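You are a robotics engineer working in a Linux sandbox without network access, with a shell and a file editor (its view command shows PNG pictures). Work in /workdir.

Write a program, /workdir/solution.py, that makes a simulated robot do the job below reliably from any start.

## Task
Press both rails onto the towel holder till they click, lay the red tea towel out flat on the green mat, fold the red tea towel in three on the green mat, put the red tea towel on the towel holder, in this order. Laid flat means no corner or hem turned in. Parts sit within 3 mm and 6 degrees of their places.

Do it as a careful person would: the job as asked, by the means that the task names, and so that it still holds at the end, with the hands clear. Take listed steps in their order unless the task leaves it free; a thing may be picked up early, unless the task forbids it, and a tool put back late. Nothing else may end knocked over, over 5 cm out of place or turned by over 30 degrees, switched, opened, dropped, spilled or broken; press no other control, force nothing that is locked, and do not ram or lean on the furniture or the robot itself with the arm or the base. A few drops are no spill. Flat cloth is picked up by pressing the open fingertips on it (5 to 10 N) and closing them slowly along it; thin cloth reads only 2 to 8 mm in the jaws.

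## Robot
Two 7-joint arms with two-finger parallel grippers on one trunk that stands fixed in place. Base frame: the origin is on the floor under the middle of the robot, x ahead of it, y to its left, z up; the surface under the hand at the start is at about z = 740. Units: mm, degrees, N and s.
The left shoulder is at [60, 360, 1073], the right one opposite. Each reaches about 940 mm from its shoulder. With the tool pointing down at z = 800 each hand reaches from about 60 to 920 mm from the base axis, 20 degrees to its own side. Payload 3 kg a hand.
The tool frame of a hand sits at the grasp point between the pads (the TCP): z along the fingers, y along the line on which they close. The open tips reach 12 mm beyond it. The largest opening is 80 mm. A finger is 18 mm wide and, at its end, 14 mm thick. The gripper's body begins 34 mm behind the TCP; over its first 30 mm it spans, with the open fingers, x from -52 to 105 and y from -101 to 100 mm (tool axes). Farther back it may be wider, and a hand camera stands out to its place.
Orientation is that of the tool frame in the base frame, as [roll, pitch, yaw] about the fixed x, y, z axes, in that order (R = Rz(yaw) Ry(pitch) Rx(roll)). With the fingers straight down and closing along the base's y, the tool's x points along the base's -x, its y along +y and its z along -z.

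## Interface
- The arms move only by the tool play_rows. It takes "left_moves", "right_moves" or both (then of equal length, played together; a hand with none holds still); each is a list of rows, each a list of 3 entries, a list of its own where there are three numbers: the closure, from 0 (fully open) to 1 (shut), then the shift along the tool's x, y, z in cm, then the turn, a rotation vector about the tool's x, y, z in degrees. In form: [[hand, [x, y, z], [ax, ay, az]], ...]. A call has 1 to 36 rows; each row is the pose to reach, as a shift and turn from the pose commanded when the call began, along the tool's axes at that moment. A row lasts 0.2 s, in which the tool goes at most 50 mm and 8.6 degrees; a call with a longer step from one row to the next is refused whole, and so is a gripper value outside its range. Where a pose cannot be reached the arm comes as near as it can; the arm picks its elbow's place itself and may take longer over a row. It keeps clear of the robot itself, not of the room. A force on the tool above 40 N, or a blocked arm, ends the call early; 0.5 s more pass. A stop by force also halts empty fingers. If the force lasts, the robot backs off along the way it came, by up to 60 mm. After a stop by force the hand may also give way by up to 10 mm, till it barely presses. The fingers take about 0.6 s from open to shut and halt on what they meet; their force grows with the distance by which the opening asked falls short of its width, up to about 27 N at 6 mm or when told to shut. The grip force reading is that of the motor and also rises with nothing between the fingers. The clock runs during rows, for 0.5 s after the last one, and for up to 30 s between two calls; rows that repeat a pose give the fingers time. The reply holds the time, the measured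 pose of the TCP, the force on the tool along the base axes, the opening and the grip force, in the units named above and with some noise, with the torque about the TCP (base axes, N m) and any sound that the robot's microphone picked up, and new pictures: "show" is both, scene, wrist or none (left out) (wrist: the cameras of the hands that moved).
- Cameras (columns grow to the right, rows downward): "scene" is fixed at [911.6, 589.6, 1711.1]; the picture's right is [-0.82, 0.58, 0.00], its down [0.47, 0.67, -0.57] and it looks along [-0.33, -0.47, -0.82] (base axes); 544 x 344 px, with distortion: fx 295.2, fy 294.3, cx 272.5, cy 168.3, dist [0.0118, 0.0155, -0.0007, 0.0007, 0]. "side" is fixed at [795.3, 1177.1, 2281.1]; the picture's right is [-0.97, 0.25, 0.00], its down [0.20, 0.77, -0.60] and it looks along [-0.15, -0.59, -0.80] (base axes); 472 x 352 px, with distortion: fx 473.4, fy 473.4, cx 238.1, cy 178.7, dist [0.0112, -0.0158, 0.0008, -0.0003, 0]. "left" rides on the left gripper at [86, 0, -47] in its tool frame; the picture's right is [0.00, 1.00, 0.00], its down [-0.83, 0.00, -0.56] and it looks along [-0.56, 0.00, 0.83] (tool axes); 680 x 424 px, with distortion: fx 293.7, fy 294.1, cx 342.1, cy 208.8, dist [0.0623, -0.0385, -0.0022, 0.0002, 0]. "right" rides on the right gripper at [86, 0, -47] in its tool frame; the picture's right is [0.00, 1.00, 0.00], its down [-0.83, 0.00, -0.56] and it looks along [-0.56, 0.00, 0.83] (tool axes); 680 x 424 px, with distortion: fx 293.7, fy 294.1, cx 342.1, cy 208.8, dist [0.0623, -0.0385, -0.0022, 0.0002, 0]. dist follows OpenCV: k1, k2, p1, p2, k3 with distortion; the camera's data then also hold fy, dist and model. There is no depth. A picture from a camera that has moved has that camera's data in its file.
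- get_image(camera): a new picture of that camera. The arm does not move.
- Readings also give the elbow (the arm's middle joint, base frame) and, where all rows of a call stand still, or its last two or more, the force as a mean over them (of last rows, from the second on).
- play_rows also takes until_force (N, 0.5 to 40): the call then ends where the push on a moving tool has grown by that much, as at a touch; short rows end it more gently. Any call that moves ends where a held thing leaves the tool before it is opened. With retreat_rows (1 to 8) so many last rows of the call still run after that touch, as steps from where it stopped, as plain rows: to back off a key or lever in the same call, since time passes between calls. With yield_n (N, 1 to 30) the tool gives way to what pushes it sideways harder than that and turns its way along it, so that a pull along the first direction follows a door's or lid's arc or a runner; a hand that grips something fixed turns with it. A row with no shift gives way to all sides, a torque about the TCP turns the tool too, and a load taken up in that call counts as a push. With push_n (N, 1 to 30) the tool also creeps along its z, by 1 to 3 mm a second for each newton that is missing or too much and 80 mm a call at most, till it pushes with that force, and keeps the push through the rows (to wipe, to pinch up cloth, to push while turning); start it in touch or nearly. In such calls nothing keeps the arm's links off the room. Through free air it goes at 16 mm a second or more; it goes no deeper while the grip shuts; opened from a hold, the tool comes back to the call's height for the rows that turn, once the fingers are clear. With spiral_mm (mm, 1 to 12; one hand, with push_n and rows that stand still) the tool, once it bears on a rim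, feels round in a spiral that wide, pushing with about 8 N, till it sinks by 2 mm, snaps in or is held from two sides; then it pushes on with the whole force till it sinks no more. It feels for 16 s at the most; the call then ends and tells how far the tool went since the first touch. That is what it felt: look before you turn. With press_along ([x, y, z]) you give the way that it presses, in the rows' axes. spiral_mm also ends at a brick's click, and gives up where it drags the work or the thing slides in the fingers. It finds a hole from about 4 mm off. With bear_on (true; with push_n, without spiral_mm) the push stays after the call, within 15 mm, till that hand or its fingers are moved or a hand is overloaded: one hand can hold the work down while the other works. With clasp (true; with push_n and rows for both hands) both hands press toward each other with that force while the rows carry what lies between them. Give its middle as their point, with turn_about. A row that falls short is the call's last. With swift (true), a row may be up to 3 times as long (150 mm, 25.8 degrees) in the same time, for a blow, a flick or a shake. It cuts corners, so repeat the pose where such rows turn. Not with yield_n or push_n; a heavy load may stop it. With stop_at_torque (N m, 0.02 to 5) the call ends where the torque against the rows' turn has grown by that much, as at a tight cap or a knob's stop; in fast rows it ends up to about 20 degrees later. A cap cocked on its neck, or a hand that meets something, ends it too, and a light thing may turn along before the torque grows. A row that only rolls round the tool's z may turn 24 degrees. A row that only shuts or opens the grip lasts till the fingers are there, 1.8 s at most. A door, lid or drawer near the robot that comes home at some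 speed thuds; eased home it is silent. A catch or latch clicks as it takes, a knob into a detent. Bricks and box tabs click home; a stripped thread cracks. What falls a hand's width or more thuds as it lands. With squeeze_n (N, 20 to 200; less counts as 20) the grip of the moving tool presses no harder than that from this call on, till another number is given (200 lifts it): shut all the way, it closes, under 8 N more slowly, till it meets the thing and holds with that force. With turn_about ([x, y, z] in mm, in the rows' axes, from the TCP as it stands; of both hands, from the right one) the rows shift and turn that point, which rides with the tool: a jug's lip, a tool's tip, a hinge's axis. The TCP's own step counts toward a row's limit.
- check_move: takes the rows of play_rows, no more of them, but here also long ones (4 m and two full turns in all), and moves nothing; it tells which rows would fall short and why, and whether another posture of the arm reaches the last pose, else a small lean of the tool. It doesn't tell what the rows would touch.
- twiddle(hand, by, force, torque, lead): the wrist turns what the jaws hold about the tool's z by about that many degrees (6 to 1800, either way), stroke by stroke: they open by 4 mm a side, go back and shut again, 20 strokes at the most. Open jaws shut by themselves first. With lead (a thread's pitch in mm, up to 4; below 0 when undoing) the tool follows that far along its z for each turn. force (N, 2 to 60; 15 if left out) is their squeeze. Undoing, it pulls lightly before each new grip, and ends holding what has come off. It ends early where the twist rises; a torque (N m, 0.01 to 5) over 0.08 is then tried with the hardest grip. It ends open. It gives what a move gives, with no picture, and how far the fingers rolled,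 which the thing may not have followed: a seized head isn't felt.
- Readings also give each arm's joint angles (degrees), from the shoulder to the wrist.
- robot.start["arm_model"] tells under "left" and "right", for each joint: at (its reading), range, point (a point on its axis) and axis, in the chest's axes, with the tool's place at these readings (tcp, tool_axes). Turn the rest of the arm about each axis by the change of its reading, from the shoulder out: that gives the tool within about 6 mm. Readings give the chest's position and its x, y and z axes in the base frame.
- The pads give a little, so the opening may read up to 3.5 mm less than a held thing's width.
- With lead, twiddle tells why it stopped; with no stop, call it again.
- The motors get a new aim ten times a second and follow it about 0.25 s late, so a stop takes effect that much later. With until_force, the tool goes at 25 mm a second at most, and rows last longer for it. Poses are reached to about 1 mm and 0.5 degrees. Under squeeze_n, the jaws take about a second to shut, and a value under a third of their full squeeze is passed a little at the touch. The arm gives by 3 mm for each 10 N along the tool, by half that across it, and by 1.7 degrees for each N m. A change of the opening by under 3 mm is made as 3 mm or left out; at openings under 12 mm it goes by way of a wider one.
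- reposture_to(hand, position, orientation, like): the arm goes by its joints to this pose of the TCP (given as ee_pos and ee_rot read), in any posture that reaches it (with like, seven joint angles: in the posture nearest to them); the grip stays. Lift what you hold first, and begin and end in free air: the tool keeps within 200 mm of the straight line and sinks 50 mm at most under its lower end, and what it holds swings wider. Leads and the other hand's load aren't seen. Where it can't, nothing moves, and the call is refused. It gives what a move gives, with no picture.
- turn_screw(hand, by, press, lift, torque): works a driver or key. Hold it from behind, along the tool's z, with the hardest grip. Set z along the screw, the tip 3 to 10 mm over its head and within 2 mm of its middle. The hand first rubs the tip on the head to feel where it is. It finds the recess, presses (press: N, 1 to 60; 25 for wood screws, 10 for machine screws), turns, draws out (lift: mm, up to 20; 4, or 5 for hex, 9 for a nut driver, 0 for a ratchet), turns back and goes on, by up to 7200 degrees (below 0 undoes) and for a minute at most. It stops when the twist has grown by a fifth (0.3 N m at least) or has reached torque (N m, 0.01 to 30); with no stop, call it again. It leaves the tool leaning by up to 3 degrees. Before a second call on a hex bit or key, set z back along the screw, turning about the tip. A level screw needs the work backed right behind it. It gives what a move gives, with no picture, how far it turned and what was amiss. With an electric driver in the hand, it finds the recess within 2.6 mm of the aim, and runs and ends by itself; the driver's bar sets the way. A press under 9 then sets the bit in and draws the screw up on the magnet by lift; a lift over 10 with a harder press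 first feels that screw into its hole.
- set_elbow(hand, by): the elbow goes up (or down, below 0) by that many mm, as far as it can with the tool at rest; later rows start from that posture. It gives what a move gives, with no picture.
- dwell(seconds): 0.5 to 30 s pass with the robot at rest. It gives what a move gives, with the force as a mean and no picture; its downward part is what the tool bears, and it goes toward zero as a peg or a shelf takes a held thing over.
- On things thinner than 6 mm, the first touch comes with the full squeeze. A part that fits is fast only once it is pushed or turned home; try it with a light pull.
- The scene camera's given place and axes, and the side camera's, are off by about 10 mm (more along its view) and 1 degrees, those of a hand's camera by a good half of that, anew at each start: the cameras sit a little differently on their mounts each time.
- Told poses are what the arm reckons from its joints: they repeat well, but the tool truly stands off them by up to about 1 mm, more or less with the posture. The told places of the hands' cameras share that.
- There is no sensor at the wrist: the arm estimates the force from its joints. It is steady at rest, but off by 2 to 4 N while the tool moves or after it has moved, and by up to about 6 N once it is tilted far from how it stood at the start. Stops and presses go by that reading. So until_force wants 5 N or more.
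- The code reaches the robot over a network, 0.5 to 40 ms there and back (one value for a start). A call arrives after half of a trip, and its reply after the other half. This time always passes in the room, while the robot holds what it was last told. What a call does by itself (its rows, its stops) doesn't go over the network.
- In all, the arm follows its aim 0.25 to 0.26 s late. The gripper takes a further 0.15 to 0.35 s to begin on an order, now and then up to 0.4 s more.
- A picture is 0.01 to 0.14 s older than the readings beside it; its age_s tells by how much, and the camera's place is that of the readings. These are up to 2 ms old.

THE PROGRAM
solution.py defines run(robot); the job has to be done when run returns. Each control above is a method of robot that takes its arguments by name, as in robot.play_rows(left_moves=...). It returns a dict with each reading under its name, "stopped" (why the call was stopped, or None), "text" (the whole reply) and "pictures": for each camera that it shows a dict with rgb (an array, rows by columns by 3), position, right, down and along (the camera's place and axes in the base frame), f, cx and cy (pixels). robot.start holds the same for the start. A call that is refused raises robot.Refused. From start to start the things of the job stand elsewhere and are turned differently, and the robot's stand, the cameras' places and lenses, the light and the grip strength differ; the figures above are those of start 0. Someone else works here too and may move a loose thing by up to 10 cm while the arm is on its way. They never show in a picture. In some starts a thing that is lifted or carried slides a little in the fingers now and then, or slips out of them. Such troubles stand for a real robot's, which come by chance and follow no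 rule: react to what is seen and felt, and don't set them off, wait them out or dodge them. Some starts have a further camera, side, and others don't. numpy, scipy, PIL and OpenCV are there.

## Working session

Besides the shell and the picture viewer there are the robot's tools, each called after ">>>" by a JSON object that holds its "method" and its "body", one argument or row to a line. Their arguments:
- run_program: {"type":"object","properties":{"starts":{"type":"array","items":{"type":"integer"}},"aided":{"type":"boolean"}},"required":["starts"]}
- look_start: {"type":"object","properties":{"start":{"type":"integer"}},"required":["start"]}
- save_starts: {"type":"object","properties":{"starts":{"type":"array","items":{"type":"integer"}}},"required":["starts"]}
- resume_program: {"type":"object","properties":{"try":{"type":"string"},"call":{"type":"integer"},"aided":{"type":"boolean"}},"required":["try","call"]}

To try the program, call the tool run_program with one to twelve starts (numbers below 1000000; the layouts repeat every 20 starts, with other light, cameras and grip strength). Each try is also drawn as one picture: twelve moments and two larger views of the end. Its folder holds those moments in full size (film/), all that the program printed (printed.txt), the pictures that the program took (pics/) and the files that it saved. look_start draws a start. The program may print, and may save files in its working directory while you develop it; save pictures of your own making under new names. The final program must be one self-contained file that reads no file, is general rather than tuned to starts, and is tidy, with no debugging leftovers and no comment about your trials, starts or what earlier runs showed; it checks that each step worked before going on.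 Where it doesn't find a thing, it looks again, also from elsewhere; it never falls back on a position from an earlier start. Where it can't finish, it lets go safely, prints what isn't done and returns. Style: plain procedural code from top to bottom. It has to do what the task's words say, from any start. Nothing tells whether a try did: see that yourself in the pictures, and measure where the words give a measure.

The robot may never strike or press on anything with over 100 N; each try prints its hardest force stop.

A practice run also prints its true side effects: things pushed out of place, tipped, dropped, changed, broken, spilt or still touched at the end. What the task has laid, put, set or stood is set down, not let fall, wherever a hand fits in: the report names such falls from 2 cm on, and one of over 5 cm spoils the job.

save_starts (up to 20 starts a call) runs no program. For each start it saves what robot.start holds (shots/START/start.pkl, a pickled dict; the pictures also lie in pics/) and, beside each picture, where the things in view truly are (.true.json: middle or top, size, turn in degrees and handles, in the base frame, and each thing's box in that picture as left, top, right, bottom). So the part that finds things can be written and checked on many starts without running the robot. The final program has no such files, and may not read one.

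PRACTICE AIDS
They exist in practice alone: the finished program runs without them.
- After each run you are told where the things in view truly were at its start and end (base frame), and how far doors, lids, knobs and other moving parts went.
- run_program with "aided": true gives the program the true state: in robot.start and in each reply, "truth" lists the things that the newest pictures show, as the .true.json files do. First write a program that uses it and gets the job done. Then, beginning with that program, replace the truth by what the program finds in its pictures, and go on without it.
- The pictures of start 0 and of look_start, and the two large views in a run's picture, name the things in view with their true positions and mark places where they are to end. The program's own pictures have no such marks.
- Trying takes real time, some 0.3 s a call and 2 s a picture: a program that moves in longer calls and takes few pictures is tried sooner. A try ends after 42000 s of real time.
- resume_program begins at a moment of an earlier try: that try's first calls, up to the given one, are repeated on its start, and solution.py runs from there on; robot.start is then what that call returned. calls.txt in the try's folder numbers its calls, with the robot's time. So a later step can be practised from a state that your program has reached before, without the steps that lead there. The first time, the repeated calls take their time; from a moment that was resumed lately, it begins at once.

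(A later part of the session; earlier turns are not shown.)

```bash
cd /workdir; cat dev/hooks.py dev/story.py dev/cells.py dev/off.py dev/corpus.py dev/edit.py dev/mk.py; ls dev; ls runs | tail -30
```

```text
# ======== development hooks (not part of the final program)
import pickle as _pk, time as _tm, functools as _ft, traceback as _tb
_D = {'n': 0, 'depth': 0, 't0': _tm.time()}
def _fmt(x, d=0):
    if isinstance(x, np.ndarray): return str(np.round(x, 1).tolist()) if x.size < 8 else '<a>'
    if isinstance(x, (float, np.floating)): return ('%.2f' if abs(x) < 2 else '%.1f') % x
    if isinstance(x, dict): return '{' + ' '.join('%s:%s' % (k, _fmt(v, d + 1)) for k, v in x.items() if k not in ('grid', 'mask', 'rim', 'points', 'level', 'stripes', 'paleness', 'size', 'edge', 'swell', 'ends')) + '}'
    if isinstance(x, (list, tuple)): return '(' + ' '.join(_fmt(v, d + 1) for v in x) + ')'
    return str(x) if isinstance(x, (str, int, bool, np.bool_, type(None), np.integer)) else ''
def _log(*a):
    with open('log.txt', 'a') as f: f.write('%6.1f %4d ' % (state.get('readings', {}).get('time_s', 0), _tm.time() - _D['t0']) + '  ' * _D['depth'] + ' '.join(map(str, a)) + '\n')
def _trace(name):
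    fn = globals()[name]
    @_ft.wraps(fn)
    def w(*a, **k):
        _log('>', name, _fmt(a[1:])[:170]); _D['depth'] += 1
        try: r = fn(*a, **k)
        finally: _D['depth'] -= 1
        _log('<', name, _fmt(r)[:260], 'w', gap('left'), gap('right')); return r
    globals()[name] = w
for _n in TRACE:
    if _n in globals(): _trace(_n)
_play = play
def play(robot, rows, **o):
    r = _play(robot, rows, **o); R = state['readings']; _D['calls'] = _D.get('calls', 0) + 1
    odd = [l[:150] for l in R['text'].splitlines() if l.startswith('heard') or 'short' in l or 'reach' in l]
    miss = max(np.linalg.norm(pose(h)[0] - p[-1][0]) for h, p in rows.items())
    with open('joints.txt', 'a') as f:
        for h in rows: f.write('%d %s %s yaw %d tilt %d q %s elbow %s w %s\n' % (_D['calls'], h[0], np.round(pose(h)[0]).astype(int).tolist(), yaw_of(pose(h)[1]), np.degrees(np.arccos(min(-pose(h)[1][2, 2], 1))), np.round(R[h + '_joint angles']).astype(int).tolist(), np.round(R[h + '_elbow']).astype(int).tolist(), gap(h)))
    if odd or R['stopped'] or miss > 14 or 'push_n' in o:
        _log('! call', _D['calls'], o, *['%s %s F%s w%s' % (h[0], _fmt(pose(h)[0]), _fmt(np.array(R[h + '_contact_force'])), gap(h)) for h in rows], 'miss %.0f' % miss, (R['stopped'] or '')[:90], odd)
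    return r
def photo(robot, hand):
    r = robot.get_image(camera=hand); pic = r['pictures'][hand]; _D['n'] += 1; _D['calls'] = _D.get('calls', 0) + 1
    keep = {k: v for k, v in state.items() if k != 'readings'}
    _pk.dump(dict(pic=pic, hand=hand, pose=pose(hand), gap=gap(hand), truth=r.get('truth'), state=keep), open('v%02d.pkl' % _D['n'], 'wb'))
    T = [t for t in r.get('truth') or [] if t['name'] == 'red tea towel']
    _log('photo', 'v%02d' % _D['n'], hand, 'call', _D['calls'], *([T[0].get('lies_open'), np.array(T[0].get('own_corners', [])).astype(int).tolist()] if T else []))
    return make_view(pic, hand, *pose(hand), gap(hand))
_run = run
def run(robot):
    _D['t0'] = _tm.time()
    try: _run(robot)
    except Exception: _log(_tb.format_exc()); print(_tb.format_exc()[-400:])
def peek(robot, tag, cam='scene'):
    r = robot.get_image(camera=cam); _D['calls'] = _D.get('calls', 0) + 1; _D['p'] = _D.get('p', 0) + 1
    cv2.imwrite('p%02d.png' % _D['p'], r['pictures'][cam]['rgb'][..., ::-1])
    T = [t for t in r.get('truth') or [] if t['name'] == 'red tea towel']
    _log('peek p%02d' % _D['p'], tag, 'call', _D['calls'], 'w', gap('left'), gap('right'), *([T[0].get('lies_open'), np.array(T[0].get('own_corners', [])).astype(int).tolist()] if T else []))
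class Late(Exception): pass
LIMIT = globals().get('LIMIT', 5400)
_play2 = play
def play(robot, rows, **o):
    if _tm.time() - _D['t0'] > LIMIT: raise Late()
    return _play2(robot, rows, **o)
_raise = raise_elbow
def raise_elbow(robot, hand):
    before = state['readings']; _raise(robot, hand)
    if state['readings'] is not before:
        _D['calls'] = _D.get('calls', 0) + 1
        _log('! elbow', hand, _fmt(pose(hand)[0]), before[hand + '_elbow'], state['readings'][hand + '_elbow'])
_unroll = unroll
def unroll(robot, hand):
    before = state['readings'][hand + '_joint angles']; r = _unroll(robot, hand)
    if r: _D['calls'] = _D.get('calls', 0) + 1
    if r or abs(before[4]) > 115: _log('! unroll', hand, r, before, state['readings'][hand + '_joint angles'])
    return r
_hl2 = hang_and_lay
def hang_and_lay(robot, *a):
    r = _hl2(robot, *a); _log('LANDED'); photo(robot, 'left'); photo(robot, 'right'); return r
import glob,re,sys,ast
for f in sorted(glob.glob('/workdir/runs/%s_*/log.txt'%sys.argv[1])):
    L=open(f).read().splitlines(); out=[]; last=''
    for i,l in enumerate(L):
        m=re.search(r'photo v(\d+) \w+ call \d+ ?([\d.]+)?',l)
        if m: last='%s:%s'%(m.group(1),(m.group(2) or '')[1:])
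        t=l.split()[1] if len(l.split())>1 else ''
        if '< look_at_towel' in l: out.append('['+last+']')
        elif '> open_out' in l: out.append('O')
        elif '< grip_corner' in l: out.append('c' if 'None' not in l.split('grip_corner')[1][:6] else '-')
        elif '< grip_tip' in l: out.append('t' if 'True' in l else 't!')
        elif '< hang_and_trail' in l: out.append('T!' if 'None' in l else 'T')
        elif '< hang_and_lay' in l: out.append('L' if 'True' in l else 'L!')
        elif '> lay_flat' in l: out.append('F'+('+' if '(1' in l else '<'))
        elif '> draw_hem' in l: out.append('D')
        elif '> fold_towel' in l: out.append('FOLD@'+t)
        elif '> carry_stack' in l: out.append('CARRY')
        elif '> move_holder' in l: out.append('MOVE@'+t)
        elif '< pinch False' in l: out.append('p!')
        elif '! call' in l and 'stopped' in l and 'until_force' not in l: out.append('STOP'+re.search(r'call (\d+)',l).group(1))
    print(f.split('/')[-2],' '.join(out)); print()
# cells.py run cols step start:n,n,... 
import sys; B=sys.argv[1:]
src=open('/workdir/dev/towels.py').read().split("if __name__")[0]; exec(src)
ims=[]
for a in B[3:]:
    s,ns=a.split(':')
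    for n in ns.split(','):
        for k in (range(int(n.split('-')[0]),int(n.split('-')[1])+1) if '-' in n else [int(n)]): ims.append(cell(f'{B[0]}_start{s}',k,float(B[2])))
grid_of(ims,int(B[1]))
import pickle, glob, time, sys, os, re
exec(''.join(open(f).read() for f in sorted(glob.glob('/workdir/src/[1-8]*.py'))))
np.set_printoptions(precision=1, suppress=True)
def V(run, n, keep=False):
    d = pickle.load(open(f'/workdir/runs/{run}/v{n:02d}.pkl', 'rb'))
    if not keep: state.update(d['state'])
    v = make_view(d['pic'], d['hand'], *d['pose'], d['gap']); v['truth'] = d['truth']; v['pose'] = d['pose']; return v
def T(v, name): return [x for x in v['truth'] if x['name'] == name]
def grid_of(ims, cols, w=None):
    if w: ims = [cv2.resize(i, (w, int(w * ims[0].shape[0] / ims[0].shape[1])), interpolation=cv2.INTER_AREA) for i in ims]
    while len(ims) % cols: ims.append(ims[0] * 0)
    cv2.imwrite('/tmp/a.png', np.vstack([np.hstack(ims[i:i + cols]) for i in range(0, len(ims), cols)]))
def shown(v, tag=''):
    im = np.array(v['rgb'][..., ::-1]); im[np.isnan(v['tint'])] //= 2; cv2.putText(im, tag, (4, 24), 0, .9, (0, 255, 255), 2); return im
exec(open('/workdir/dev/off.py').read())
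src=open('/workdir/dev/towels.py').read().split("if __name__")[0]
D=[]
for f in sorted(glob.glob('/workdir/runs/045_*/v*.pkl'))+sorted(glob.glob('/workdir/runs/020_*/v*.pkl')):
    run,n=f.split('/')[-2],int(re.search(r'v(\d+)\.pkl',f).group(1))
    d=pickle.load(open(f,'rb'))
    if 'mat' not in d['state'] or d['pose'][0][2]<950 or not d['truth']: continue
    tt=[x for x in d['truth'] if x['name']=='red tea towel']
    if not tt or 'own_corners' not in tt[0] or not 0.2<tt[0].get('lies_open',0)<0.7: continue
    L=open(f'/workdir/runs/{run}/log.txt').read()
    if L.find('look_at_towel')>L.find('photo v%02d '%n) or L.find('look_at_towel')<0: continue
    v=V(run,n); t=spot_towel(v)
    if not t or t['opened']<0.15: continue
    C=np.array(tt[0]['own_corners'])
    if D and D[-1][0]==run and np.abs(D[-1][2]-C).max()<4: D.pop()
    D.append((run,n,C,tt[0]['lies_open']))
pickle.dump(D,open('/tmp/corpus.pkl','wb')); print(len(D))
def edit(p, *pairs):
    s=open('/workdir/src/'+p).read()
    for a,b in pairs:
        if isinstance(a,tuple):
            i=s.index(a[0]); j=s.index(a[1],i) if a[1] else len(s); s=s[:i]+b+s[j:]
        else:
            assert s.count(a)==1,(p,a); s=s.replace(a,b)
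    open('/workdir/src/'+p,'w').write(s)
# mk.py run vNN body.py : builds a dev solution.py that resumes with the state saved at that photo
import sys, pickle, base64, subprocess, re
run, n, body = sys.argv[1:4]
d = pickle.load(open(f'/workdir/runs/{run}/v{int(n):02d}.pkl', 'rb'))
src = f'''
import pickle, base64
def run(robot):
    state.update(pickle.loads(base64.b64decode({base64.b64encode(pickle.dumps(d['state'])).decode()!r})))
    state['readings'] = robot.start; state.setdefault('popped', False); state.setdefault('clicked', set([1, -1])); state.setdefault('rails', [])
    _D['calls'] = {int(re.search(r'photo v%02d \w+ call (\d+)' % int(n), open(f'/workdir/runs/{run}/log.txt').read()).group(1))}
    trial(robot)
''' + open(body).read()
open('/tmp/resume_run.py', 'w').write(src)
subprocess.run(['/workdir/build.sh', 'dev', '/tmp/resume_run.py'])
print(re.search(r'photo v%02d \w+ call (\d+)' % int(n), open(f'/workdir/runs/{run}/log.txt').read()).group(0))
after.py
allv.py
base.py
body_carry.py
body_carry_across.py
body_carry_along.py
body_catch.py
body_film.py
body_lay.py
body_plough1.py
body_pull.py
body_push_carry.py
body_rub.py
body_seat.py
cam.py
carry_view.py
cells.py
choose.py
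corpus.py
edit.py
fake.py
hooks.py
landed.py
layouts.py
lays.py
mk.py
mont.py
mont2.py
off.py
peeks.py
short.sh
src_013
src_020
src_044
src_045
story.py
strip.py
towels.py
029_start14
030_start14
031_start14
032_start14
033_start14
034_start14
035_start14
036_start14
037_start14
038_start14
039_start14
040_start14
041_start14
042_start14
043_start14
044_start14
045_start40
045_start41
045_start42
045_start44
045_start46
045_start47
045_start49
045_start50
045_start52
045_start53
045_start58
045_start59
046_start14
047_start14
```

```bash
cd /workdir; python3 dev/story.py 045
```

```text
045_start40 MOVE@219 [14:.21] O - t T [16:.32] O - t T [18:.47] O t T [20:.27] O c T - t L - [25:.37] O c T - L - [30:.52] O t T [31:.42] O - t T [33:.33] O c T - t L - [38:.39] O t T [40:.39] F+ L [43:.3] O - T [45:.52] O STOP219 p! - t T [47:.44] O t T [49:.39] O - T [51:.34] O c T - t L c F+ L [58:.69] F< L [61:.78] D [62:.93] F+ L [65:.73] F< L [68:.84] D [69:.95] D [70:.96] O c T - t L

045_start41 MOVE@281 [21:.25] O - t T [23:.42] O - T [25:.37] O t T [27:.38] O - t T [29:.4] O - T [31:.41] O t T [32:.37] O - t T [34:.41] O - T [36:.39] O t T [38:.41] O - T [39:.39] O c T c F< L [43:.73] D [44:.89] F+ L [47:.78] D [48:.99] FOLD@5002 [49:.41] [50:.41] O c T - t L - [56:.28] O - T [58:.38] O t T [60:.43] O - t T [62:.37] O - t T [64:.33] O t T [66:.37] O c T - t L c F< L [73:.65] F+ L [76:.81] D [77:.82]

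045_start42 MOVE@247 [15:.23] O c T c F< L [19:.74] F+ L [22:.73] F< L [25:.74] F+ L [28:.74] F< L [31:.75] D [32:.77] D [33:.77] O c T - t L c F+ L [40:.83] D [41:.97] FOLD@3276 [42:.35] MOVE@3745 [45:.35] CARRY [47:.32]

045_start44 MOVE@219 [15:.25] O STOP49 p! - STOP53 t T [17:.44] O - t T [19:.51] O t T [21:.37] O - t T [23:.33] O - t T [25:.45] O t T [27:.32] O - t T [29:.37] O c T - t L - [34:.43] O t T [36:.35] O - STOP176 t T [38:.31] O - t T [40:.37] O STOP201 t T [42:.38] O - t T [44:.39] O - t T [46:.38] O t T [48:.34] O c T - t L - [53:.32] p! [55:.32] F< L [59:.33] O c T - t L - [64:.33] F< L [68:.31] O t T [70:.34] O - t T [72:.47] O - T [74:.48] O

045_start46 MOVE@220 [16:.23] O - t T [18:.33] O - t T [20:.52] O t T [22:.32] O c T - t L c F+ L [29:.75] F< L [32:.79] F< L [35:.62] F+ L [38:.71] F< L [41:.75] D [42:.82] D [43:.84] O c T - t L c F+ L [50:.74] F< L [53:.78] D [54:.9] D [55:.88] F+ L [58:.75] D [59:.87] D [60:.84] F< L [63:.75] D [64:.94] F+ L [67:.75] F< L [70:.75] D [71:.74] O - T [73:.5] O c T - L - [79:.55] O t T [81:.41] O - T [83:.41] O - t T [85:.32] O t T [87:.36] O - t T [89:.39] O -

045_start47 MOVE@853 [18:.2] O - T [20:.2] O - t T [22:.38] O t T [23:.31] O c T - t L c F+ L [30:.66] F< L [33:.67] F+ L [36:.67] F< L [39:.73] F+ L [42:.74] D [43:.76] O - T [44:.37] O - t T [45:.43] O t T [47:.45] F< L [50:.36] O - t T [51:.4] F< L [55:.33] F< L [59:.31] O - T [60:.3] F< L [64:.36] O t T [65:.32] O - t T [67:.31] O - t T [69:.32] F+ L [72:.33] O t T [74:.31] O

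045_start49 MOVE@227 [14:.25] O - t T [16:.38] O - t T [18:.34] O t T [20:.21] O - t T [22:.23] O - t T [24:.37] O t T [26:.45] O c T c F< L [30:.64] F+ L [33:.56] O c T - t L c F< L [40:.73] F+ L [43:.75] D [44:.92] STOP215 F< L [47:.77] D [48:.82] D STOP234 [49:.82] O c T - t L - [54:.6] F+ L [57:.72] F< L [60:.74] D [61:.97] D [62:.98] FOLD@5968 [63:.35] MOVE@6147 [66:.35] CARRY [67:.35] CARRY [69:.32]

045_start50 MOVE@267 [13:.24] O - t T [15:.4] O - t T [17:.43] O t T [19:.23] O - t T [21:.26] O - t T [23:.48] O STOP110 t T [25:.33] O - T [27:.42] O - t T [29:.34] O t T [31:.44] O c T - t L - [36:.44] O - T [38:.4] O t T [40:.35] O - t T [42:.34] O c T - t L c F+ L [49:.81] D [50:.98] F< L [53:.73] F+ L [56:.8] D [57:.97] FOLD@5748 [58:.4] [59:.4] O c T - L - [64:.45] O - T [66:.42] O t T [68:.37] O - t T [70:.48] O - T [72:.34] O t T [74:.35] O

045_start52 MOVE@224 [14:.26] O - STOP48 t T [15:.39] O c T - t L - [21:.51] O t T [23:.42] O c T - t L - STOP119 STOP121 [29:.44] F< L STOP134 STOP137 [33:.63] STOP141 F+ L STOP150 [36:.83] F< L STOP163 STOP165 [40:.71] F+ L STOP178 [43:.64] F+ L! STOP192 [47:.27] O - t T [49:.3] O t T [51:.33] O - t T [53:.33] O - t T [54:.38] O t T [56:.36] O - t T [58:.27] O - t T [60:.33] O t T [62:.44] O - T [63:.39] O - t T [64:.35] O t T [65:.45] O - t T [66:.38] O - t T [68:.32] O t T [69:.43] O - T [71:.37] O - t T [72:.34] O t T [73:.31] O - t T [75:.32] O -

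045_start53 MOVE@254 [14:.27] O c T - t L - [20:.49] F< L [23:.57] F+ L [26:.86] D [27:.99] FOLD@1567 STOP118 [28:.43] [29:.43] O c T - t L c F+ L [36:.85] D [37:.98] STOP172 p! [38:.97] D [39:.98] FOLD@3057 [40:.4] [41:.4] O c T - t L - [46:.37] O c T - t L - [51:.47] F< L [54:.61] F< L [57:.5] O t T [58:.37] O - t T [59:.42] O - t T [61:.37] O t T [63:.44] O - t T [65:.42] O c T - t L c F< L [72:.42] O - t T [74:.32] O - t T [76:.4] O t

045_start58 STOP29 MOVE@253 [16:.23] O - STOP59 t T [18:.35] O - T [20:.37] F+ L [23:.36] O t T [25:.36] O c T - t L - [30:.6] F+ L [33:.77] D [34:.98] D STOP156 [35:.98] STOP161 p! [36:.98] D STOP165 [37:.98] D [38:.97] FOLD@2789 [39:.35] MOVE@3010 [41:.35] CARRY [43:.31]

045_start59 MOVE@249 [14:.25] O - T [16:.33] O - t T [18:.42] O t T [20:.4] O c T - t L c F+ L [27:.84] D [28:.97] FOLD@2080 [29:.41] [30:.41] O c T - t L - [36:.33] O - t T [38:.24] O t T [40:.34] O c T - t L - [46:.36] O - t T [48:.44] O t T [50:.41] O - t T [52:.44] O - t T [54:.32] O t T [56:.34] O - t T [58:.37] O - T [60:.36] O t T [62:.49] O c T - t L - [67:.37] O c T - t L - [73:.4] O t T [75:.38] O - t
```

```bash
cd /workdir; for s in 50 44 40 49 53 58; do echo "== $s"; grep -n -B2 "stopped" runs/045_start$s/log.txt | grep -v until_force | grep -B2 "! call.*stopped" | cut -c1-260; done
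```

```text
== 50
158- 200.9 1501     > grip_tip (left {xy:[457.2, 246.0] opened:0.46 cut_off:False} [0.4, 0.9])
159- 200.9 1501       > pinch ({left:([454.2, 445.9] -90.2)})
160: 208.4 1559         ! call 110 {'push_n': 8} l [454.4, 448.1, 754.4] F[-0.3, 0.2, 1.8] w16.8 miss 1 stopped in row 5 (left hand): the force on the tool passed its limit at 90 N (the readings []
== 44
53-  81.8  330     > grip_corner (left {xy:[433.3, 279.9] opened:0.23 cut_off:False} ({xy:[304.3, 299.6] long:[0.7, -0.7] inward:[0.7, 0.7] misfit:14.7 white:False}))
54-  81.8  330       > pinch ({left:([344.1, 316.4] -48.2)})
55:  87.0  357         ! call 49 {'push_n': 8} l [346.6, 313.4, 756.9] F[-0.7, 0.0, 0.6] w60.1 miss 0 stopped in row 3 (left hand): the force on the tool passed its limit at 65 N (the readings []
--
58-  88.4  369     > grip_tip (left {xy:[433.3, 279.9] opened:0.23 cut_off:False} [0.1, 1.0])
59-  88.4  369       > pinch ({left:([432.6, 367.4] -8.1)})
60:  99.0  471         ! call 53 {'push_n': 8} l [433.9, 366.3, 755.9] F[-2.5, -0.3, 5.0] w4.4 miss 1 stopped in row 6 (left hand): the force on the tool passed its limit at 46 N (the readings []
--
264- 366.4 2939       > pinch ({left:([465.6, 389.9] -4.4)})
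265- 374.3 2996         ! call 175 {'push_n': 8} l [466.0, 389.8, 755.1] F[0.2, 0.4, 2.4] w4.7 miss 1  []
266: 375.0 3004         ! call 176 {} l [466.3, 389.7, 755.6] F[0.5, 1.5, 0.6] w4.7 miss 12 stopped in row 1 (left hand): the force on the tool passed its limit at 58 N (the readings []
--
306- 418.5 3502       > pinch ({left:([434.1, 415.4] -31.9)})
307- 422.1 3518         ! elbow left [435.5, 414.0, 850.7] [127.9, 519.1, 1349.9] [141.2, 450.0, 1376.0]
308: 425.2 3569         ! call 201 {'push_n': 8} l [436.2, 413.7, 755.3] F[-2.5, -1.1, 2.9] w40.6 miss 2 stopped in row 5 (left hand): the force on the tool passed its limit at 56 N (the readings []
== 40
336- 484.1 5087     > grip_corner (left {xy:[469.1, 268.3] opened:0.49 cut_off:False} ({xy:[317.6, 375.5] long:[0.6, -0.8] inward:[0.8, 0.6] misfit:1.53 white:False} {xy:[584.2, 98.7] long:[-0.5, 0.9] inw
337- 484.1 5087       > pinch ({left:([358.3, 392.2] -53.6)})
338: 488.4 5108         ! call 219 {} l [360.6, 387.7, 756.7] F[0.7, 0.9, 1.7] w60.2 miss 2 stopped in row 5 (left hand): the force on the tool passed its limit at 59 N (the readings []
== 49
320- 460.3 4648   < choose_hem ({left:([363.5, 100.6] -95.5) right:([369.5, -317.9] 90.5)} -1) w 13.7 14.1
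321- 460.3 4648   > pinch ({left:([363.5, 100.6] -95.5) right:([369.5, -317.9] 90.5)} 56)
322: 468.0 4731     ! call 215 {'push_n': 8} l [362.5, 98.5, 755.4] F[-2.3, 1.3, 0.6] w2.6 r [369.8, -311.8, 756.7] F[-0.4, 0.9, -0.3] w2.2 miss 1 stopped in row 5 (right hand): the force on the tool passed its limit at 55 N (the reading []
--
350- 497.1 4988   < hem_to_draw ({left:([428.0, 64.9] -9.3) right:([375.5, -247.8] -9.3)} {left:[-92.0, -14.4] right:[-19.6, -20.2]}) w 14.4 14.4
351- 497.1 4988   > draw_hem ({left:([428.0, 64.9] -9.3) right:([375.5, -247.8] -9.3)} {left:[-92.0, -14.4] right:[-19.6, -20.2]})
352: 502.8 5024     ! call 234 {'push_n': 7} l [428.5, 64.9, 756.4] F[-0.2, -0.3, 1.2] w60.3 r [379.4, -248.0, 755.5] F[-2.2, 0.5, 1.7] w60.3 miss 93 stopped in row 5 (right hand): the force on the tool passed its limit at 58 N (the reading []
== 53
154- 242.6 1886   < fold_towel True w 29.8 29.8
155- 242.6 1886   > look_at_towel ([519.1, 55.6])
156: 245.6 1899     ! call 118 {} l [586.3, 106.1, 1056.8] F[1.1, 2.5, 1.1] w13.9 r [457.8, -291.0, 999.7] F[0.8, 0.4, -1.6] w13.9 miss 115 stopped in row 13 (right hand): the arm was blocked; the commanded pose is now the measure []
--
236- 356.9 2914   < choose_hem ({left:([419.6, 204.1] -91.7) right:([409.1, -211.4] 93.1)} -1) w 14.4 13.7
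237- 356.9 2914   > pinch ({left:([419.6, 204.1] -91.7) right:([409.1, -211.4] 93.1)} 56)
238: 364.1 2947     ! call 172 {'push_n': 8} l [419.3, 200.9, 756.1] F[1.4, 2.4, 1.5] w35.9 r [408.9, -208.7, 755.6] F[0.4, -0.3, 1.8] w36.8 miss 1 stopped in row 5 (right hand): the force on the tool passed its limit at 58 N (the reading []
== 58
25-  35.8  145       photo v10 right call 25 0.23 [[337, 285, 741], [379, 213, 784], [225, 311, 743], [327, 470, 745]]
26-  39.8  160     < take_bar True w 13.9 18.0
27:  41.2  167     ! call 29 {} r [533.3, -427.5, 823.1] F[-0.8, -0.1, -0.1] w0.0 miss 4 stopped in row 5 (right hand): the held thing left the tool; the commanded pose is now the []
--
65-  94.3  365     > grip_tip (left {xy:[305.6, 327.2] opened:0.21 cut_off:False} [0.6, -0.8])
66-  94.3  365       > pinch ({left:([368.8, 246.1] -25.3)})
67:  99.8  406         ! call 59 {'push_n': 8} l [371.2, 244.6, 755.5] F[0.5, 1.2, 1.4] w50.3 miss 0 stopped in row 5 (left hand): the force on the tool passed its limit at 49 N (the readings []
--
217- 315.6 2629   < hem_to_draw ({left:([324.6, 95.8] 4.5) right:([350.4, -219.9] 4.5)} {left:[-34.6, 9.3] right:[-68.6, 7.9]}) w 13.9 13.6
218- 315.6 2629   > draw_hem ({left:([324.6, 95.8] 4.5) right:([350.4, -219.9] 4.5)} {left:[-34.6, 9.3] right:[-68.6, 7.9]})
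219: 320.2 2649     ! call 156 {} l [328.3, 96.2, 756.6] F[1.5, -0.2, 0.5] w60.2 r [355.1, -220.1, 756.4] F[1.5, -0.5, 1.8] w59.5 miss 2 stopped in row 5 (left hand): the force on the tool passed its limit at 52 N (the readings []
--
227- 324.9 2668   < choose_hem ({left:([353.8, 148.6] -90.3) right:([386.8, -268.4] 96.0)} -1) w 13.9 14.3
228- 324.9 2668   > pinch ({left:([353.8, 148.6] -90.3) right:([386.8, -268.4] 96.0)} 56)
229: 330.8 2685     ! call 161 {} l [353.2, 144.9, 756.2] F[0.1, 0.2, 2.4] w55.8 r [386.7, -264.1, 756.7] F[-0.4, 0.2, 1.1] w56.1 miss 2 stopped in row 5 (right hand): the force on the tool passed its limit at 49 N (the reading []
--
237- 335.3 2701   < hem_to_draw ({left:([323.8, 94.0] 4.5) right:([350.3, -221.1] 4.5)} {left:[-36.0, 10.6] right:[-69.6, 9.2]}) w 13.9 13.9
238- 335.3 2701   > draw_hem ({left:([323.8, 94.0] 4.5) right:([350.3, -221.1] 4.5)} {left:[-36.0, 10.6] right:[-69.6, 9.2]})
239: 340.1 2717     ! call 165 {} l [326.9, 93.8, 756.7] F[1.5, -0.1, 0.5] w59.8 r [353.5, -220.3, 756.4] F[-0.3, 0.6, 1.4] w59.5 miss 2 stopped in row 5 (right hand): the force on the tool passed its limit at 54 N (the reading []
```

```bash
cd /workdir; cat dev/towels.py; cat dev/body_catch.py | head -60; head -20 runs/045_start50/calls.txt
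```

```text
# towels.py run [first] [count] [cols]: plan views of every towel photo
import sys; A=sys.argv[1:]
exec(open('/workdir/dev/off.py').read())
def planrgb(v, lo, hi, step):
    g = plan_grid(lo, hi, step); v['f32'] = np.asarray(v['rgb'], np.float32)
    im = np.nan_to_num(plan(v, 'f32', g, TABLE + 2))[::-1, ::-1, ::-1]
    return np.ascontiguousarray(np.clip(im * 1.25, 0, 255).astype(np.uint8))
def cell(run, n, step=2.7):
    v = V(run, n); m = state['mat']['xy']; lo, hi = m + [-240, -330], m + [260, 480]
    im = planrgb(v, lo, hi, step); px = lambda p: (int((hi[1] - p[1]) / step), int((hi[0] - p[0]) / step))
    tw = T(v, 'red tea towel') if v['truth'] else []
    if tw:
        for k, c in enumerate(tw[0]['own_corners']): cv2.putText(im, str(k), (px(c)[0] - 4, px(c)[1] + 4), 0, .45, (255, 255, 0), 1)
    cv2.putText(im, f"{run.split('start')[1]}:{n} {tw[0]['lies_open'] if tw else ''}", (3, 14), 0, .5, (0, 255, 255), 1)
    return im
if __name__ == '__main__':
    ims = []
    for run in A[0].split(','):
        L = open(f'/workdir/runs/{run}/log.txt').read(); L = L[max(L.find('look_at_towel'), 0):]
        ns = [int(x) for x in re.findall(r'photo v(\d+)', L)]
        a = int(A[1]) if len(A) > 1 else 0; c = int(A[2]) if len(A) > 2 else 99
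        ims += [cell(run, n) for n in ns[a:a + c]]
    grid_of(ims, int(A[3]) if len(A) > 3 else 5)
def one(robot, edge, back):
    opening = 80
    grip = edge + 36 * back
    roll = ROLL * np.sign(back[1])
    axes = down(-1.5, 0, roll)
    go_alone(robot, 'right', (at(grip, TABLE + 70), axes, opening))
    travel(robot, right=[(at(grip, TABLE + z), axes) for z in (45, 33, 24, 17)])
    p = pose('right')[0]
    widths = [opening] * 3 + list(np.linspace(opening, 0, STEPS + 1)[1:]) + [0]
    _log('tips', p + axes @ [0, 47, 12], p + axes @ [0, -47, 12])
    play(robot, {'right': [(p + at(back * FOLLOW * (opening - w) / 2, 0), axes, w) for w in widths]}, push_n=FORCE)
    _log('PINCH', pose('right')[0], state['readings']['right_contact_force'], gap('right'))
    grip = pose('right')[0][:2]
    travel(robot, step=25, right=[(at(grip, TABLE + 30), axes), (at(grip + 35 * back, TABLE + 115), axes)])
    peek(robot, 'lifted')
    photo(robot, 'right')
    grip = grip - 30 * back
    travel(robot, step=25, right=[(at(grip + 12 * back, TABLE + 60), axes), (at(grip, TABLE + 20), axes)])
    play(robot, {'right': [(at(grip + s * 36 * back, TABLE + 12.5), axes, 78 * w) for s, w in ((0, 0), (0, 0.25), (0.25, 0.5), (0.5, 0.75), (0.75, 1), (1, 1), (1, 1))]})
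    lift_off(robot, ['right'])
    return look_at_towel(robot, np.array([594., -19]), 'right')
def trial(robot):
    towel = one(robot, np.array([597.3, 122.]), way(-90))
    strip = towel['points'][np.abs(towel['points'][:, 0] - towel['xy'][0]) < 15]
    one(robot, np.array([towel['xy'][0], strip[:, 1].min()]), way(90))
1 1.7 s play_rows
2 1.7 s get_image
3 1.8 s get_image
4 6.2 s play_rows
5 6.2 s get_image
6 6.3 s get_image
7 10.2 s play_rows
8 10.2 s get_image
9 10.2 s get_image
10 13.3 s play_rows
11 13.3 s get_image
12 17.0 s play_rows
13 17.0 s get_image
14 18.1 s play_rows
15 19.8 s play_rows
16 21.1 s play_rows
17 22.8 s play_rows
18 24.9 s play_rows
19 26.8 s play_rows
20 28.3 s play_rows
```

```bash
cd /workdir; ls runs/045_start50 | grep -v pkl; cat runs/045_start50/printed.txt | head; for p in 50:110 44:49 44:53 44:176 44:201 40:219 49:215 49:234 53:172 58:59 58:156 58:161 58:165; do s=${p%:*}; n=${p#*:}; echo "== $p"; grep -E "^($((n-1))|$n) " runs/045_start$s/joints.txt; done; grep -h "stopped" runs/0[1-4]*/log.txt | grep -o "limit at [0-9]* N" | sort | uniq -c | sort -k4 -n | tr '\n' ';'
```

```text
calls.txt
film
film.png
joints.txt
log.txt
pics
printed.txt
solution.py
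^^^^^^^^^^^^^^^^^^^^^^^^^^^^^
  File "solution.py", line 213, in travel
    if not play(robot, {hand: poses[:36] for hand, poses in rows.items()}, **named):
           ~~~~^^^^^^^^^^^^^^^^^^^^^^^^^^^^^^^^^^^^^^^^^^^^^^^^^^^^^^^^^^^^^^^^^^^^
  File "solution.py", line 1571, in play
    if _tm.time() - _D['t0'] > LIMIT: raise Late()
                                      ^^^^^^^^^^^^
<run_path>.Late

== 50:110
109 l [454, 448, 755] yaw -90 tilt 15 q [-16, 22, 4, 147, 43, 19, -144] elbow [250, 409, 1334] w 60.5
110 l [454, 448, 754] yaw -90 tilt 14 q [-16, 22, 4, 147, 43, 19, -144] elbow [250, 409, 1334] w 16.8
== 44:49
48 l [346, 314, 757] yaw -48 tilt 15 q [12, 14, -4, 163, -30, 17, -10] elbow [216, 333, 1359] w 60.2
49 l [347, 313, 757] yaw -48 tilt 14 q [12, 14, -4, 163, -30, 16, -10] elbow [216, 334, 1359] w 60.1
== 44:53
52 l [435, 367, 756] yaw -8 tilt 9 q [3, 20, -3, 152, -1, 18, -8] elbow [245, 355, 1342] w 60.4
53 l [434, 366, 756] yaw -8 tilt 9 q [3, 20, -3, 152, -1, 18, -8] elbow [244, 356, 1342] w 4.4
== 44:176
175 l [466, 390, 755] yaw -4 tilt 4 q [-135, -31, 142, 145, 54, 24, -47] elbow [251, 243, 1311] w 4.7
176 l [466, 390, 756] yaw -4 tilt 4 q [-135, -31, 141, 145, 54, 24, -47] elbow [250, 243, 1311] w 4.7
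== 44:201
200 l [436, 415, 756] yaw -31 tilt 9 q [-62, 31, 45, 147, -62, 33, 8] elbow [213, 521, 1313] w 59.5
201 l [436, 414, 755] yaw -32 tilt 9 q [-62, 32, 45, 146, -62, 33, 7] elbow [212, 522, 1312] w 40.6
== 40:219
218 l [361, 389, 850] yaw -53 tilt 20 q [-108, 24, 101, 162, -55, 52, -11] elbow [102, 494, 1368] w 60.2
219 l [361, 388, 757] yaw -53 tilt 19 q [-66, 30, 55, 156, -74, 45, 4] elbow [202, 516, 1323] w 60.2
== 49:215
214 l [363, 99, 755] yaw -95 tilt 10 q [16, 24, 20, 146, -47, 23, -16] elbow [243, 278, 1331] w 55.9
214 r [370, -312, 756] yaw -269 tilt 29 q [6, 18, 9, 156, -67, 35, -11] elbow [232, -331, 1349] w 56.2
215 l [362, 98, 755] yaw -95 tilt 9 q [16, 24, 20, 146, -47, 23, -16] elbow [243, 278, 1331] w 2.6
215 r [370, -312, 757] yaw -269 tilt 29 q [6, 18, 9, 156, -67, 35, -11] elbow [231, -331, 1350] w 2.2
== 49:234
233 l [429, 65, 756] yaw -9 tilt 5 q [19, 28, 16, 137, -16, 21, 39] elbow [261, 267, 1313] w 60.3
233 r [379, -248, 756] yaw -8 tilt 15 q [4, 18, 12, 156, 8, 20, 18] elbow [233, -330, 1348] w 60.3
234 l [428, 65, 756] yaw -9 tilt 4 q [19, 28, 16, 137, -16, 21, 39] elbow [261, 267, 1313] w 60.3
234 r [379, -248, 756] yaw -8 tilt 14 q [4, 18, 12, 156, 7, 20, 18] elbow [233, -329, 1348] w 60.3
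== 53:172
171 l [420, 201, 756] yaw -91 tilt 15 q [7, 22, 14, 146, -51, 26, -22] elbow [250, 315, 1335] w 55.6
171 r [409, -208, 756] yaw -267 tilt 15 q [41, 21, -16, 151, -30, 17, -37] elbow [216, -253, 1340] w 55.6
172 l [419, 201, 756] yaw -91 tilt 14 q [7, 22, 15, 146, -51, 26, -22] elbow [250, 316, 1335] w 35.9
172 r [409, -209, 756] yaw -267 tilt 15 q [41, 21, -16, 151, -30, 17, -38] elbow [216, -254, 1339] w 36.8
== 58:59
58 l [371, 245, 755] yaw -25 tilt 9 q [14, 17, 4, 159, -9, 14, 2] elbow [224, 312, 1351] w 60.2
59 l [371, 245, 756] yaw -25 tilt 9 q [15, 17, 4, 159, -9, 14, 2] elbow [224, 311, 1351] w 50.3
== 58:156
155 l [327, 96, 850] yaw 4 tilt 14 q [20, 2, 21, 154, 17, 36, 32] elbow [134, 300, 1386] w 60.2
155 r [353, -220, 849] yaw 4 tilt 20 q [12, -1, 11, 157, 10, 44, 11] elbow [131, -328, 1390] w 59.5
156 l [328, 96, 757] yaw 4 tilt 15 q [22, 21, 18, 151, 12, 20, 33] elbow [223, 265, 1339] w 60.2
156 r [355, -220, 756] yaw 4 tilt 20 q [13, 18, 10, 154, 7, 28, 12] elbow [228, -307, 1348] w 59.5
== 58:161
160 l [353, 146, 850] yaw -90 tilt 14 q [17, 1, 22, 156, -21, 35, -33] elbow [128, 308, 1388] w 55.8
160 r [386, -263, 850] yaw -264 tilt 24 q [14, -2, 9, 160, -41, 37, -37] elbow [126, -330, 1392] w 56.1
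161 l [353, 145, 756] yaw -90 tilt 15 q [20, 20, 14, 151, -45, 25, -14] elbow [226, 278, 1342] w 55.8
161 r [387, -264, 757] yaw -264 tilt 24 q [14, 18, 5, 153, -62, 29, -17] elbow [230, -310, 1347] w 56.1
== 58:165
164 l [327, 96, 850] yaw 4 tilt 14 q [20, 3, 22, 153, 17, 36, 32] elbow [135, 300, 1385] w 59.8
164 r [354, -221, 850] yaw 4 tilt 20 q [11, -1, 12, 156, 10, 44, 11] elbow [131, -329, 1390] w 59.5
165 l [327, 94, 757] yaw 4 tilt 14 q [22, 21, 19, 151, 11, 20, 34] elbow [224, 266, 1339] w 59.8
165 r [354, -220, 756] yaw 4 tilt 20 q [12, 18, 11, 154, 6, 27, 12] elbow [227, -309, 1349] w 59.5
     29 limit at 40 N;      2 limit at 41 N;      1 limit at 42 N;      1 limit at 43 N;      1 limit at 44 N;      2 limit at 46 N;      5 limit at 49 N;      3 limit at 50 N;      4 limit at 52 N;      5 limit at 54 N;      2 limit at 55 N;      1 limit at 56 N;      1 limit at 57 N;      4 limit at 58 N;      2 limit at 59 N;      2 limit at 60 N;      1 limit at 63 N;      2 limit at 64 N;      1 limit at 65 N;      1 limit at 70 N;      1 limit at 71 N;      1 limit at 73 N;      1 limit at 74 N;      1 limit at 75 N;      1 limit at 78 N;      2 limit at 81 N;      2 limit at 82 N;      2 limit at 90 N;      1 limit at 98 N;      1 limit at 102 N;      1 limit at 104 N;      1 limit at 156 N;      1 limit at 163 N;
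```

```bash
cd /workdir; sed -n 150,260p runs/045_start52/log.txt | cut -c1-230 | grep -v "^.*[<>] \(hang\|look_at\|hem_to\|lies_flat\|choose\)" ; grep -E "^(10[0-9]|11[0-9]|12[0-9]|13[0-9]) " runs/045_start52/joints.txt
```

```text
 227.6 1812       < pinch True w 2.9 2.9
 227.6 1812     < grip_tip True w 2.9 2.9
 238.9 1963     LANDED
 238.9 1965     photo v25 left call 111 0.42 [[463, 234, 741], [564, 319, 741], [588, -125, 748], [542, -180, 741]]
 238.9 1967     photo v26 right call 112 0.42 [[463, 234, 741], [564, 319, 741], [589, -125, 747], [542, -180, 741]]
 242.6 2016     > take_other_end ({xy:[471.8, 101.4] long:[0.6, 0.8] inward:[-0.8, 0.6] misfit:5.4 white:False} [450.8, -6.9])
 246.4 2059       photo v27 right call 116 0.44 [[466, 253, 741], [563, 322, 741], [646, -90, 752], [558, -149, 741]]
 246.4 2059       > grip_corner (right {xy:[563.7, 82.0] opened:0.39 cut_off:True} ({xy:[555.9, -145.3] long:[-0.2, 1.0] inward:[1.0, 0.2] misfit:11.7 white:False}))
 246.4 2059       < grip_corner None w 2.9 13.8
 246.4 2059     < take_other_end ({xy:[563.7, 82.0] opened:0.39 cut_off:True} None) w 2.9 13.8
 246.4 2059   < open_out 0 w 2.9 13.8
 251.9 2094     ! call 119 {} l [552.8, 226.3, 1062.5] F[-1.4, 1.0, -0.6] w13.4 r [428.3, -280.3, 1059.4] F[-0.4, -0.5, -0.6] w13.8 miss 94 stopped in row 13 (right hand): the arm was blocked (forearm on something outside); the co
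 251.9 2096     photo v28 left call 120 0.44 [[462, 252, 741], [541, 319, 741], [646, -90, 752], [558, -149, 741]]
 252.7 2100     ! call 121 {} l [554.4, 224.5, 1063.0] F[0.2, -1.0, 0.2] w13.4 r [428.5, -281.5, 1059.0] F[-0.8, -0.8, -1.1] w13.8 miss 175 stopped in row 2 (right hand): the arm was blocked; the commanded pose is now the measured
 252.7 2101     photo v29 left call 122 0.44 [[462, 252, 741], [541, 319, 741], [646, -90, 752], [558, -149, 741]]
 252.7 2101   > pinch ({left:([502.8, 250.2] -77.0) right:([598.8, -94.8] 103.5)} 56)
 261.9 2183     ! call 125 {'push_n': 8} l [504.2, 249.3, 754.9] F[-2.5, -0.2, 9.5] w2.6 r [599.8, -94.7, 755.8] F[0.0, 1.5, 7.3] w1.9 miss 1  []
 262.8 2195   < pinch True w 2.6 1.9
 262.8 2195   > lay_flat (-1)
 271.6 2311     LANDED
 271.6 2312     photo v30 left call 130 0.56 [[348, 275, 741], [542, 221, 742], [455, -208, 741], [460, -146, 741]]
 271.6 2313     photo v31 right call 131 0.56 [[348, 275, 741], [542, 221, 742], [455, -208, 741], [460, -146, 741]]
 275.7 2363   < lay_flat None w 70.1 70.4
 277.6 2370     ! call 134 {} l [438.9, 187.4, 958.4] F[-0.4, -1.4, 2.3] w14.4 r [384.2, -244.9, 929.8] F[-1.3, -0.3, -0.3] w14.4 miss 238 stopped in row 7 (right hand): the arm was blocked (forearm on something outside); the com 
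 278.9 2374     ! elbow right [383.7, -244.6, 929.8] [112.1, -494.1, 1366.9] [83.0, -430.9, 1391.0]
 278.9 2375     photo v32 left call 136 0.63 [[314, 258, 749], [548, 204, 741], [420, -220, 741], [434, -158, 741]]
 280.8 2383     ! call 137 {} l [452.3, 106.0, 1080.0] F[-0.7, -3.1, 3.1] w14.4 r [394.1, -331.5, 1018.7] F[0.1, 1.4, -0.4] w14.4 miss 65 stopped in row 7 (right hand): the arm was blocked; the commanded pose is now the measured [
 280.8 2384     photo v33 left call 138 0.63 [[314, 258, 749], [548, 204, 741], [420, -220, 741], [434, -158, 741]]
 280.8 2384   > pinch ({left:([502.8, 209.7] -103.7) right:([385.8, -189.3] 71.1)} 56)
 287.9 2432     ! call 141 {'push_n': 8} l [503.3, 209.8, 754.4] F[-1.7, 0.5, 3.0] w16.6 r [385.8, -186.0, 755.6] F[-0.6, -0.2, 5.6] w16.6 miss 1 stopped in row 5 (right hand): the force on the tool passed its limit at 49 N (the r
 289.4 2449   < pinch True w 2.2 2.6
 289.4 2449   > lay_flat (1)
 294.0 2508         ! call 144 {'until_force': 5} l [350.1, 261.8, 1019.6] F[-2.0, -2.3, -0.6] w2.2 r [350.3, -169.1, 1019.9] F[-0.9, 2.8, -1.1] w2.6 miss 2 stopped in row 4 (right hand): the force on the tool changed by as much a
 298.0 2559     LANDED
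 298.0 2561     photo v34 left call 146 0.79 [[383, 257, 746], [598, 262, 741], [599, -186, 746], [393, -185, 741]]
 298.0 2563     photo v35 right call 147 0.79 [[383, 257, 746], [598, 262, 741], [599, -186, 746], [393, -185, 741]]
 302.2 2601   < lay_flat None w 69.8 69.4
 304.9 2607     ! call 150 {} l [550.1, 116.1, 1057.0] F[-1.5, -1.2, 0.6] w13.8 r [445.8, -314.0, 1000.8] F[-1.1, -0.3, -1.4] w13.4 miss 93 stopped in row 12 (right hand): the arm was blocked (forearm on something outside); the co
 304.9 2608     photo v36 left call 151 0.83 [[382, 258, 745], [608, 261, 741], [608, -181, 741], [393, -184, 741]]
 304.9 2608   > pinch ({left:([456.3, 247.2] -88.3) right:([441.3, -168.3] 96.0)} 56)
 313.0 2647     ! call 154 {'push_n': 8} l [456.9, 244.8, 755.4] F[-1.0, 0.9, 4.0] w2.9 r [440.9, -163.8, 756.2] F[-0.4, 0.1, 2.2] w2.6 miss 1  []
 314.0 2654   < pinch True w 2.9 2.6
 314.0 2654   > lay_flat (-1)
 322.8 2731     LANDED
 322.8 2732     photo v37 left call 159 0.68 [[416, 250, 741], [510, 279, 741], [541, -157, 741], [357, -161, 741]]
 322.8 2733     photo v38 right call 160 0.68 [[416, 250, 741], [510, 279, 741], [541, -157, 741], [357, -161, 741]]
 327.2 2760   < lay_flat None w 70.4 69.8
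 329.2 2768     ! call 163 {} l [453.7, 174.0, 979.6] F[-0.8, -1.4, 0.9] w13.8 r [385.9, -261.0, 945.3] F[-0.8, -1.2, -0.8] w14.1 miss 209 stopped in row 8 (right hand): the arm was blocked (forearm on something outside); the com 
 329.2 2769     photo v39 left call 164 0.71 [[436, 249, 741], [510, 278, 741], [540, -159, 741], [332, -148, 741]]
 330.9 2776     ! call 165 {} l [452.5, 171.1, 982.1] F[-1.6, -1.6, 1.8] w13.8 r [385.0, -262.5, 946.6] F[-1.4, -0.1, 0.3] w14.1 miss 191 stopped in row 2 (right hand): the arm was blocked (forearm on something outside); the com [
 330.9 2778     photo v40 left call 166 0.71 [[436, 249, 741], [510, 278, 741], [540, -159, 741], [332, -148, 741]]
 330.9 2778   > pinch ({left:([469.8, 263.7] -80.6) right:([432.3, -156.3] 90.8)} 56)
 337.9 2822     ! call 169 {'push_n': 8} l [470.6, 261.6, 755.6] F[-1.8, -1.5, 10.6] w4.2 r [433.0, -151.4, 756.9] F[-0.7, 2.5, 7.7] w10.2 miss 1  []
 338.8 2831   < pinch True w 4.2 3.5
 338.8 2831   > lay_flat (1)
 346.9 2919     LANDED
 346.9 2920     photo v41 left call 174 0.55 [[471, 256, 741], [583, 267, 741], [593, -165, 741], [481, -164, 741]]
 346.9 2921     photo v42 right call 175 0.55 [[471, 256, 741], [583, 267, 741], [593, -165, 741], [481, -164, 741]]
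 350.9 2954   < lay_flat None w 70.1 69.8
100 l [471, -36, 1276] yaw 0 tilt 0 q [1, 5, 45, 84, -4, 93, 46] elbow [145, 299, 1383] w 2.9
101 l [470, 471, 774] yaw 0 tilt 4 q [-25, 20, 8, 146, -12, 19, -6] elbow [234, 429, 1341] w 2.9
102 r [531, 74, 1062] yaw 0 tilt 22 q [50, 30, -16, 77, 20, 94, 32] elbow [224, -201, 1307] w 13.8
104 r [432, 70, 851] yaw -254 tilt 0 q [50, 23, -1, 124, 1, 33, -57] elbow [189, -208, 1332] w 59.5
105 r [432, 70, 756] yaw -254 tilt 0 q [50, 36, 0, 121, 0, 24, -56] elbow [223, -169, 1281] w 59.5
106 r [433, 71, 755] yaw -254 tilt 0 q [49, 36, 0, 120, 0, 24, -56] elbow [225, -169, 1280] w 2.9
107 r [433, 70, 762] yaw -254 tilt 0 q [49, 35, 0, 121, 0, 25, -56] elbow [222, -172, 1285] w 2.9
108 l [351, 263, 1040] yaw -90 tilt 0 q [-21, -53, 38, 160, 31, 70, -98] elbow [-122, 234, 1314] w 2.9
108 r [349, -139, 1039] yaw -249 tilt 0 q [42, -31, -5, 154, -3, 57, -71] elbow [-4, -428, 1386] w 2.9
109 l [350, 303, 1040] yaw -89 tilt 0 q [-24, -54, 33, 162, 29, 69, -103] elbow [-120, 232, 1314] w 2.9
109 r [350, -176, 1040] yaw -249 tilt 0 q [40, -35, -7, 157, -5, 58, -74] elbow [-23, -442, 1378] w 2.9
110 l [581, 302, 756] yaw -90 tilt 0 q [-30, 38, 31, 127, -44, 27, -53] elbow [297, 446, 1280] w 2.9
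110 r [581, -173, 759] yaw -248 tilt 19 q [53, 39, -28, 123, -5, 24, -76] elbow [246, -180, 1273] w 2.9
113 r [582, -170, 761] yaw -248 tilt 19 q [53, 39, -28, 123, -5, 24, -77] elbow [246, -181, 1274] w 59.8
114 r [579, -178, 824] yaw -249 tilt 20 q [56, 30, -32, 126, -9, 32, -76] elbow [219, -206, 1313] w 59.8
115 r [512, -6, 1062] yaw 0 tilt 23 q [69, 21, -41, 95, 24, 91, 23] elbow [173, -218, 1345] w 13.8
117 l [580, 304, 755] yaw -90 tilt 0 q [-29, 38, 31, 127, -45, 27, -53] elbow [297, 445, 1280] w 60.2
118 l [581, 305, 826] yaw -89 tilt 0 q [-37, 28, 40, 130, -34, 32, -60] elbow [255, 440, 1322] w 60.2
119 l [553, 226, 1062] yaw -22 tilt 17 q [-29, 6, 46, 112, -5, 81, -3] elbow [169, 352, 1381] w 13.4
119 r [428, -280, 1059] yaw 0 tilt 13 q [61, -31, -46, 140, -17, 76, 28] elbow [57, -487, 1374] w 13.8
121 l [554, 224, 1063] yaw -22 tilt 17 q [-29, 7, 46, 111, -5, 82, -3] elbow [172, 353, 1380] w 13.4
121 r [428, -282, 1059] yaw 0 tilt 13 q [61, -31, -45, 140, -17, 76, 28] elbow [56, -487, 1374] w 13.8
123 l [502, 250, 850] yaw -77 tilt 5 q [-29, 14, 42, 143, -27, 32, -42] elbow [204, 378, 1365] w 56.0
123 r [597, -93, 850] yaw -256 tilt 0 q [59, 32, -34, 115, 28, 40, -96] elbow [215, -188, 1303] w 56.3
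124 l [504, 249, 755] yaw -76 tilt 5 q [-19, 30, 27, 138, -50, 24, -24] elbow [283, 397, 1309] w 56.0
124 r [599, -96, 756] yaw -256 tilt 0 q [53, 44, -26, 112, 34, 33, -100] elbow [252, -164, 1250] w 56.3
125 l [504, 249, 755] yaw -77 tilt 4 q [-19, 30, 27, 138, -50, 24, -25] elbow [284, 397, 1308] w 2.6
125 r [600, -95, 756] yaw -256 tilt 0 q [53, 44, -26, 112, 34, 32, -99] elbow [252, -164, 1250] w 1.9
126 l [504, 250, 764] yaw -76 tilt 5 q [-20, 29, 29, 138, -48, 25, -26] elbow [277, 397, 1315] w 2.6
126 r [598, -96, 763] yaw -256 tilt 0 q [54, 43, -26, 112, 34, 33, -99] elbow [249, -166, 1256] w 1.9
127 l [629, 225, 1020] yaw -90 tilt 0 q [-40, 16, 57, 114, -16, 58, -66] elbow [204, 392, 1364] w 2.6
127 r [630, -133, 1020] yaw 89 tilt 0 q [63, 19, -45, 107, 15, 60, -78] elbow [185, -246, 1352] w 1.9
128 l [630, 263, 1021] yaw -90 tilt 0 q [-44, 14, 56, 116, -14, 57, -70] elbow [195, 395, 1368] w 2.6
128 r [631, -171, 1020] yaw -269 tilt 0 q [61, 16, -46, 111, 14, 59, -81] elbow [182, -262, 1360] w 1.9
129 l [374, 262, 757] yaw -90 tilt 19 q [-19, 21, 33, 154, -69, 33, -10] elbow [244, 375, 1343] w 2.6
129 r [375, -168, 758] yaw 89 tilt 14 q [80, 26, -37, 153, 17, 17, -62] elbow [142, -175, 1329] w 1.9
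132 l [374, 261, 758] yaw -89 tilt 19 q [-19, 21, 33, 154, -69, 33, -10] elbow [243, 374, 1343] w 70.1
132 r [376, -168, 759] yaw 89 tilt 14 q [81, 26, -38, 153, 16, 17, -61] elbow [141, -175, 1329] w 70.4
133 l [375, 262, 825] yaw -89 tilt 19 q [-24, 2, 44, 161, -41, 31, -32] elbow [149, 337, 1386] w 70.1
133 r [374, -170, 824] yaw -269 tilt 14 q [100, 12, -62, 156, -2, 26, -50] elbow [113, -244, 1373] w 70.4
134 l [439, 187, 958] yaw -55 tilt 20 q [-19, -4, 47, 138, -7, 64, -24] elbow [111, 314, 1392] w 14.4
134 r [384, -245, 930] yaw 56 tilt 12 q [81, -30, -61, 155, -39, 59, -4] elbow [112, -494, 1367] w 14.4
137 l [452, 106, 1080] yaw -17 tilt 21 q [-16, -1, 47, 116, 6, 87, 12] elbow [124, 316, 1390] w 14.4
137 r [394, -332, 1019] yaw 17 tilt 10 q [44, -35, -37, 152, -22, 70, 7] elbow [4, -484, 1370] w 14.4
139 l [503, 209, 849] yaw -103 tilt 0 q [-24, 15, 40, 143, -21, 27, -70] elbow [211, 370, 1362] w 56.3
139 r [386, -188, 800] yaw 70 tilt 10 q [68, 13, -36, 156, 4, 22, -41] elbow [155, -252, 1366] w 56.0
```

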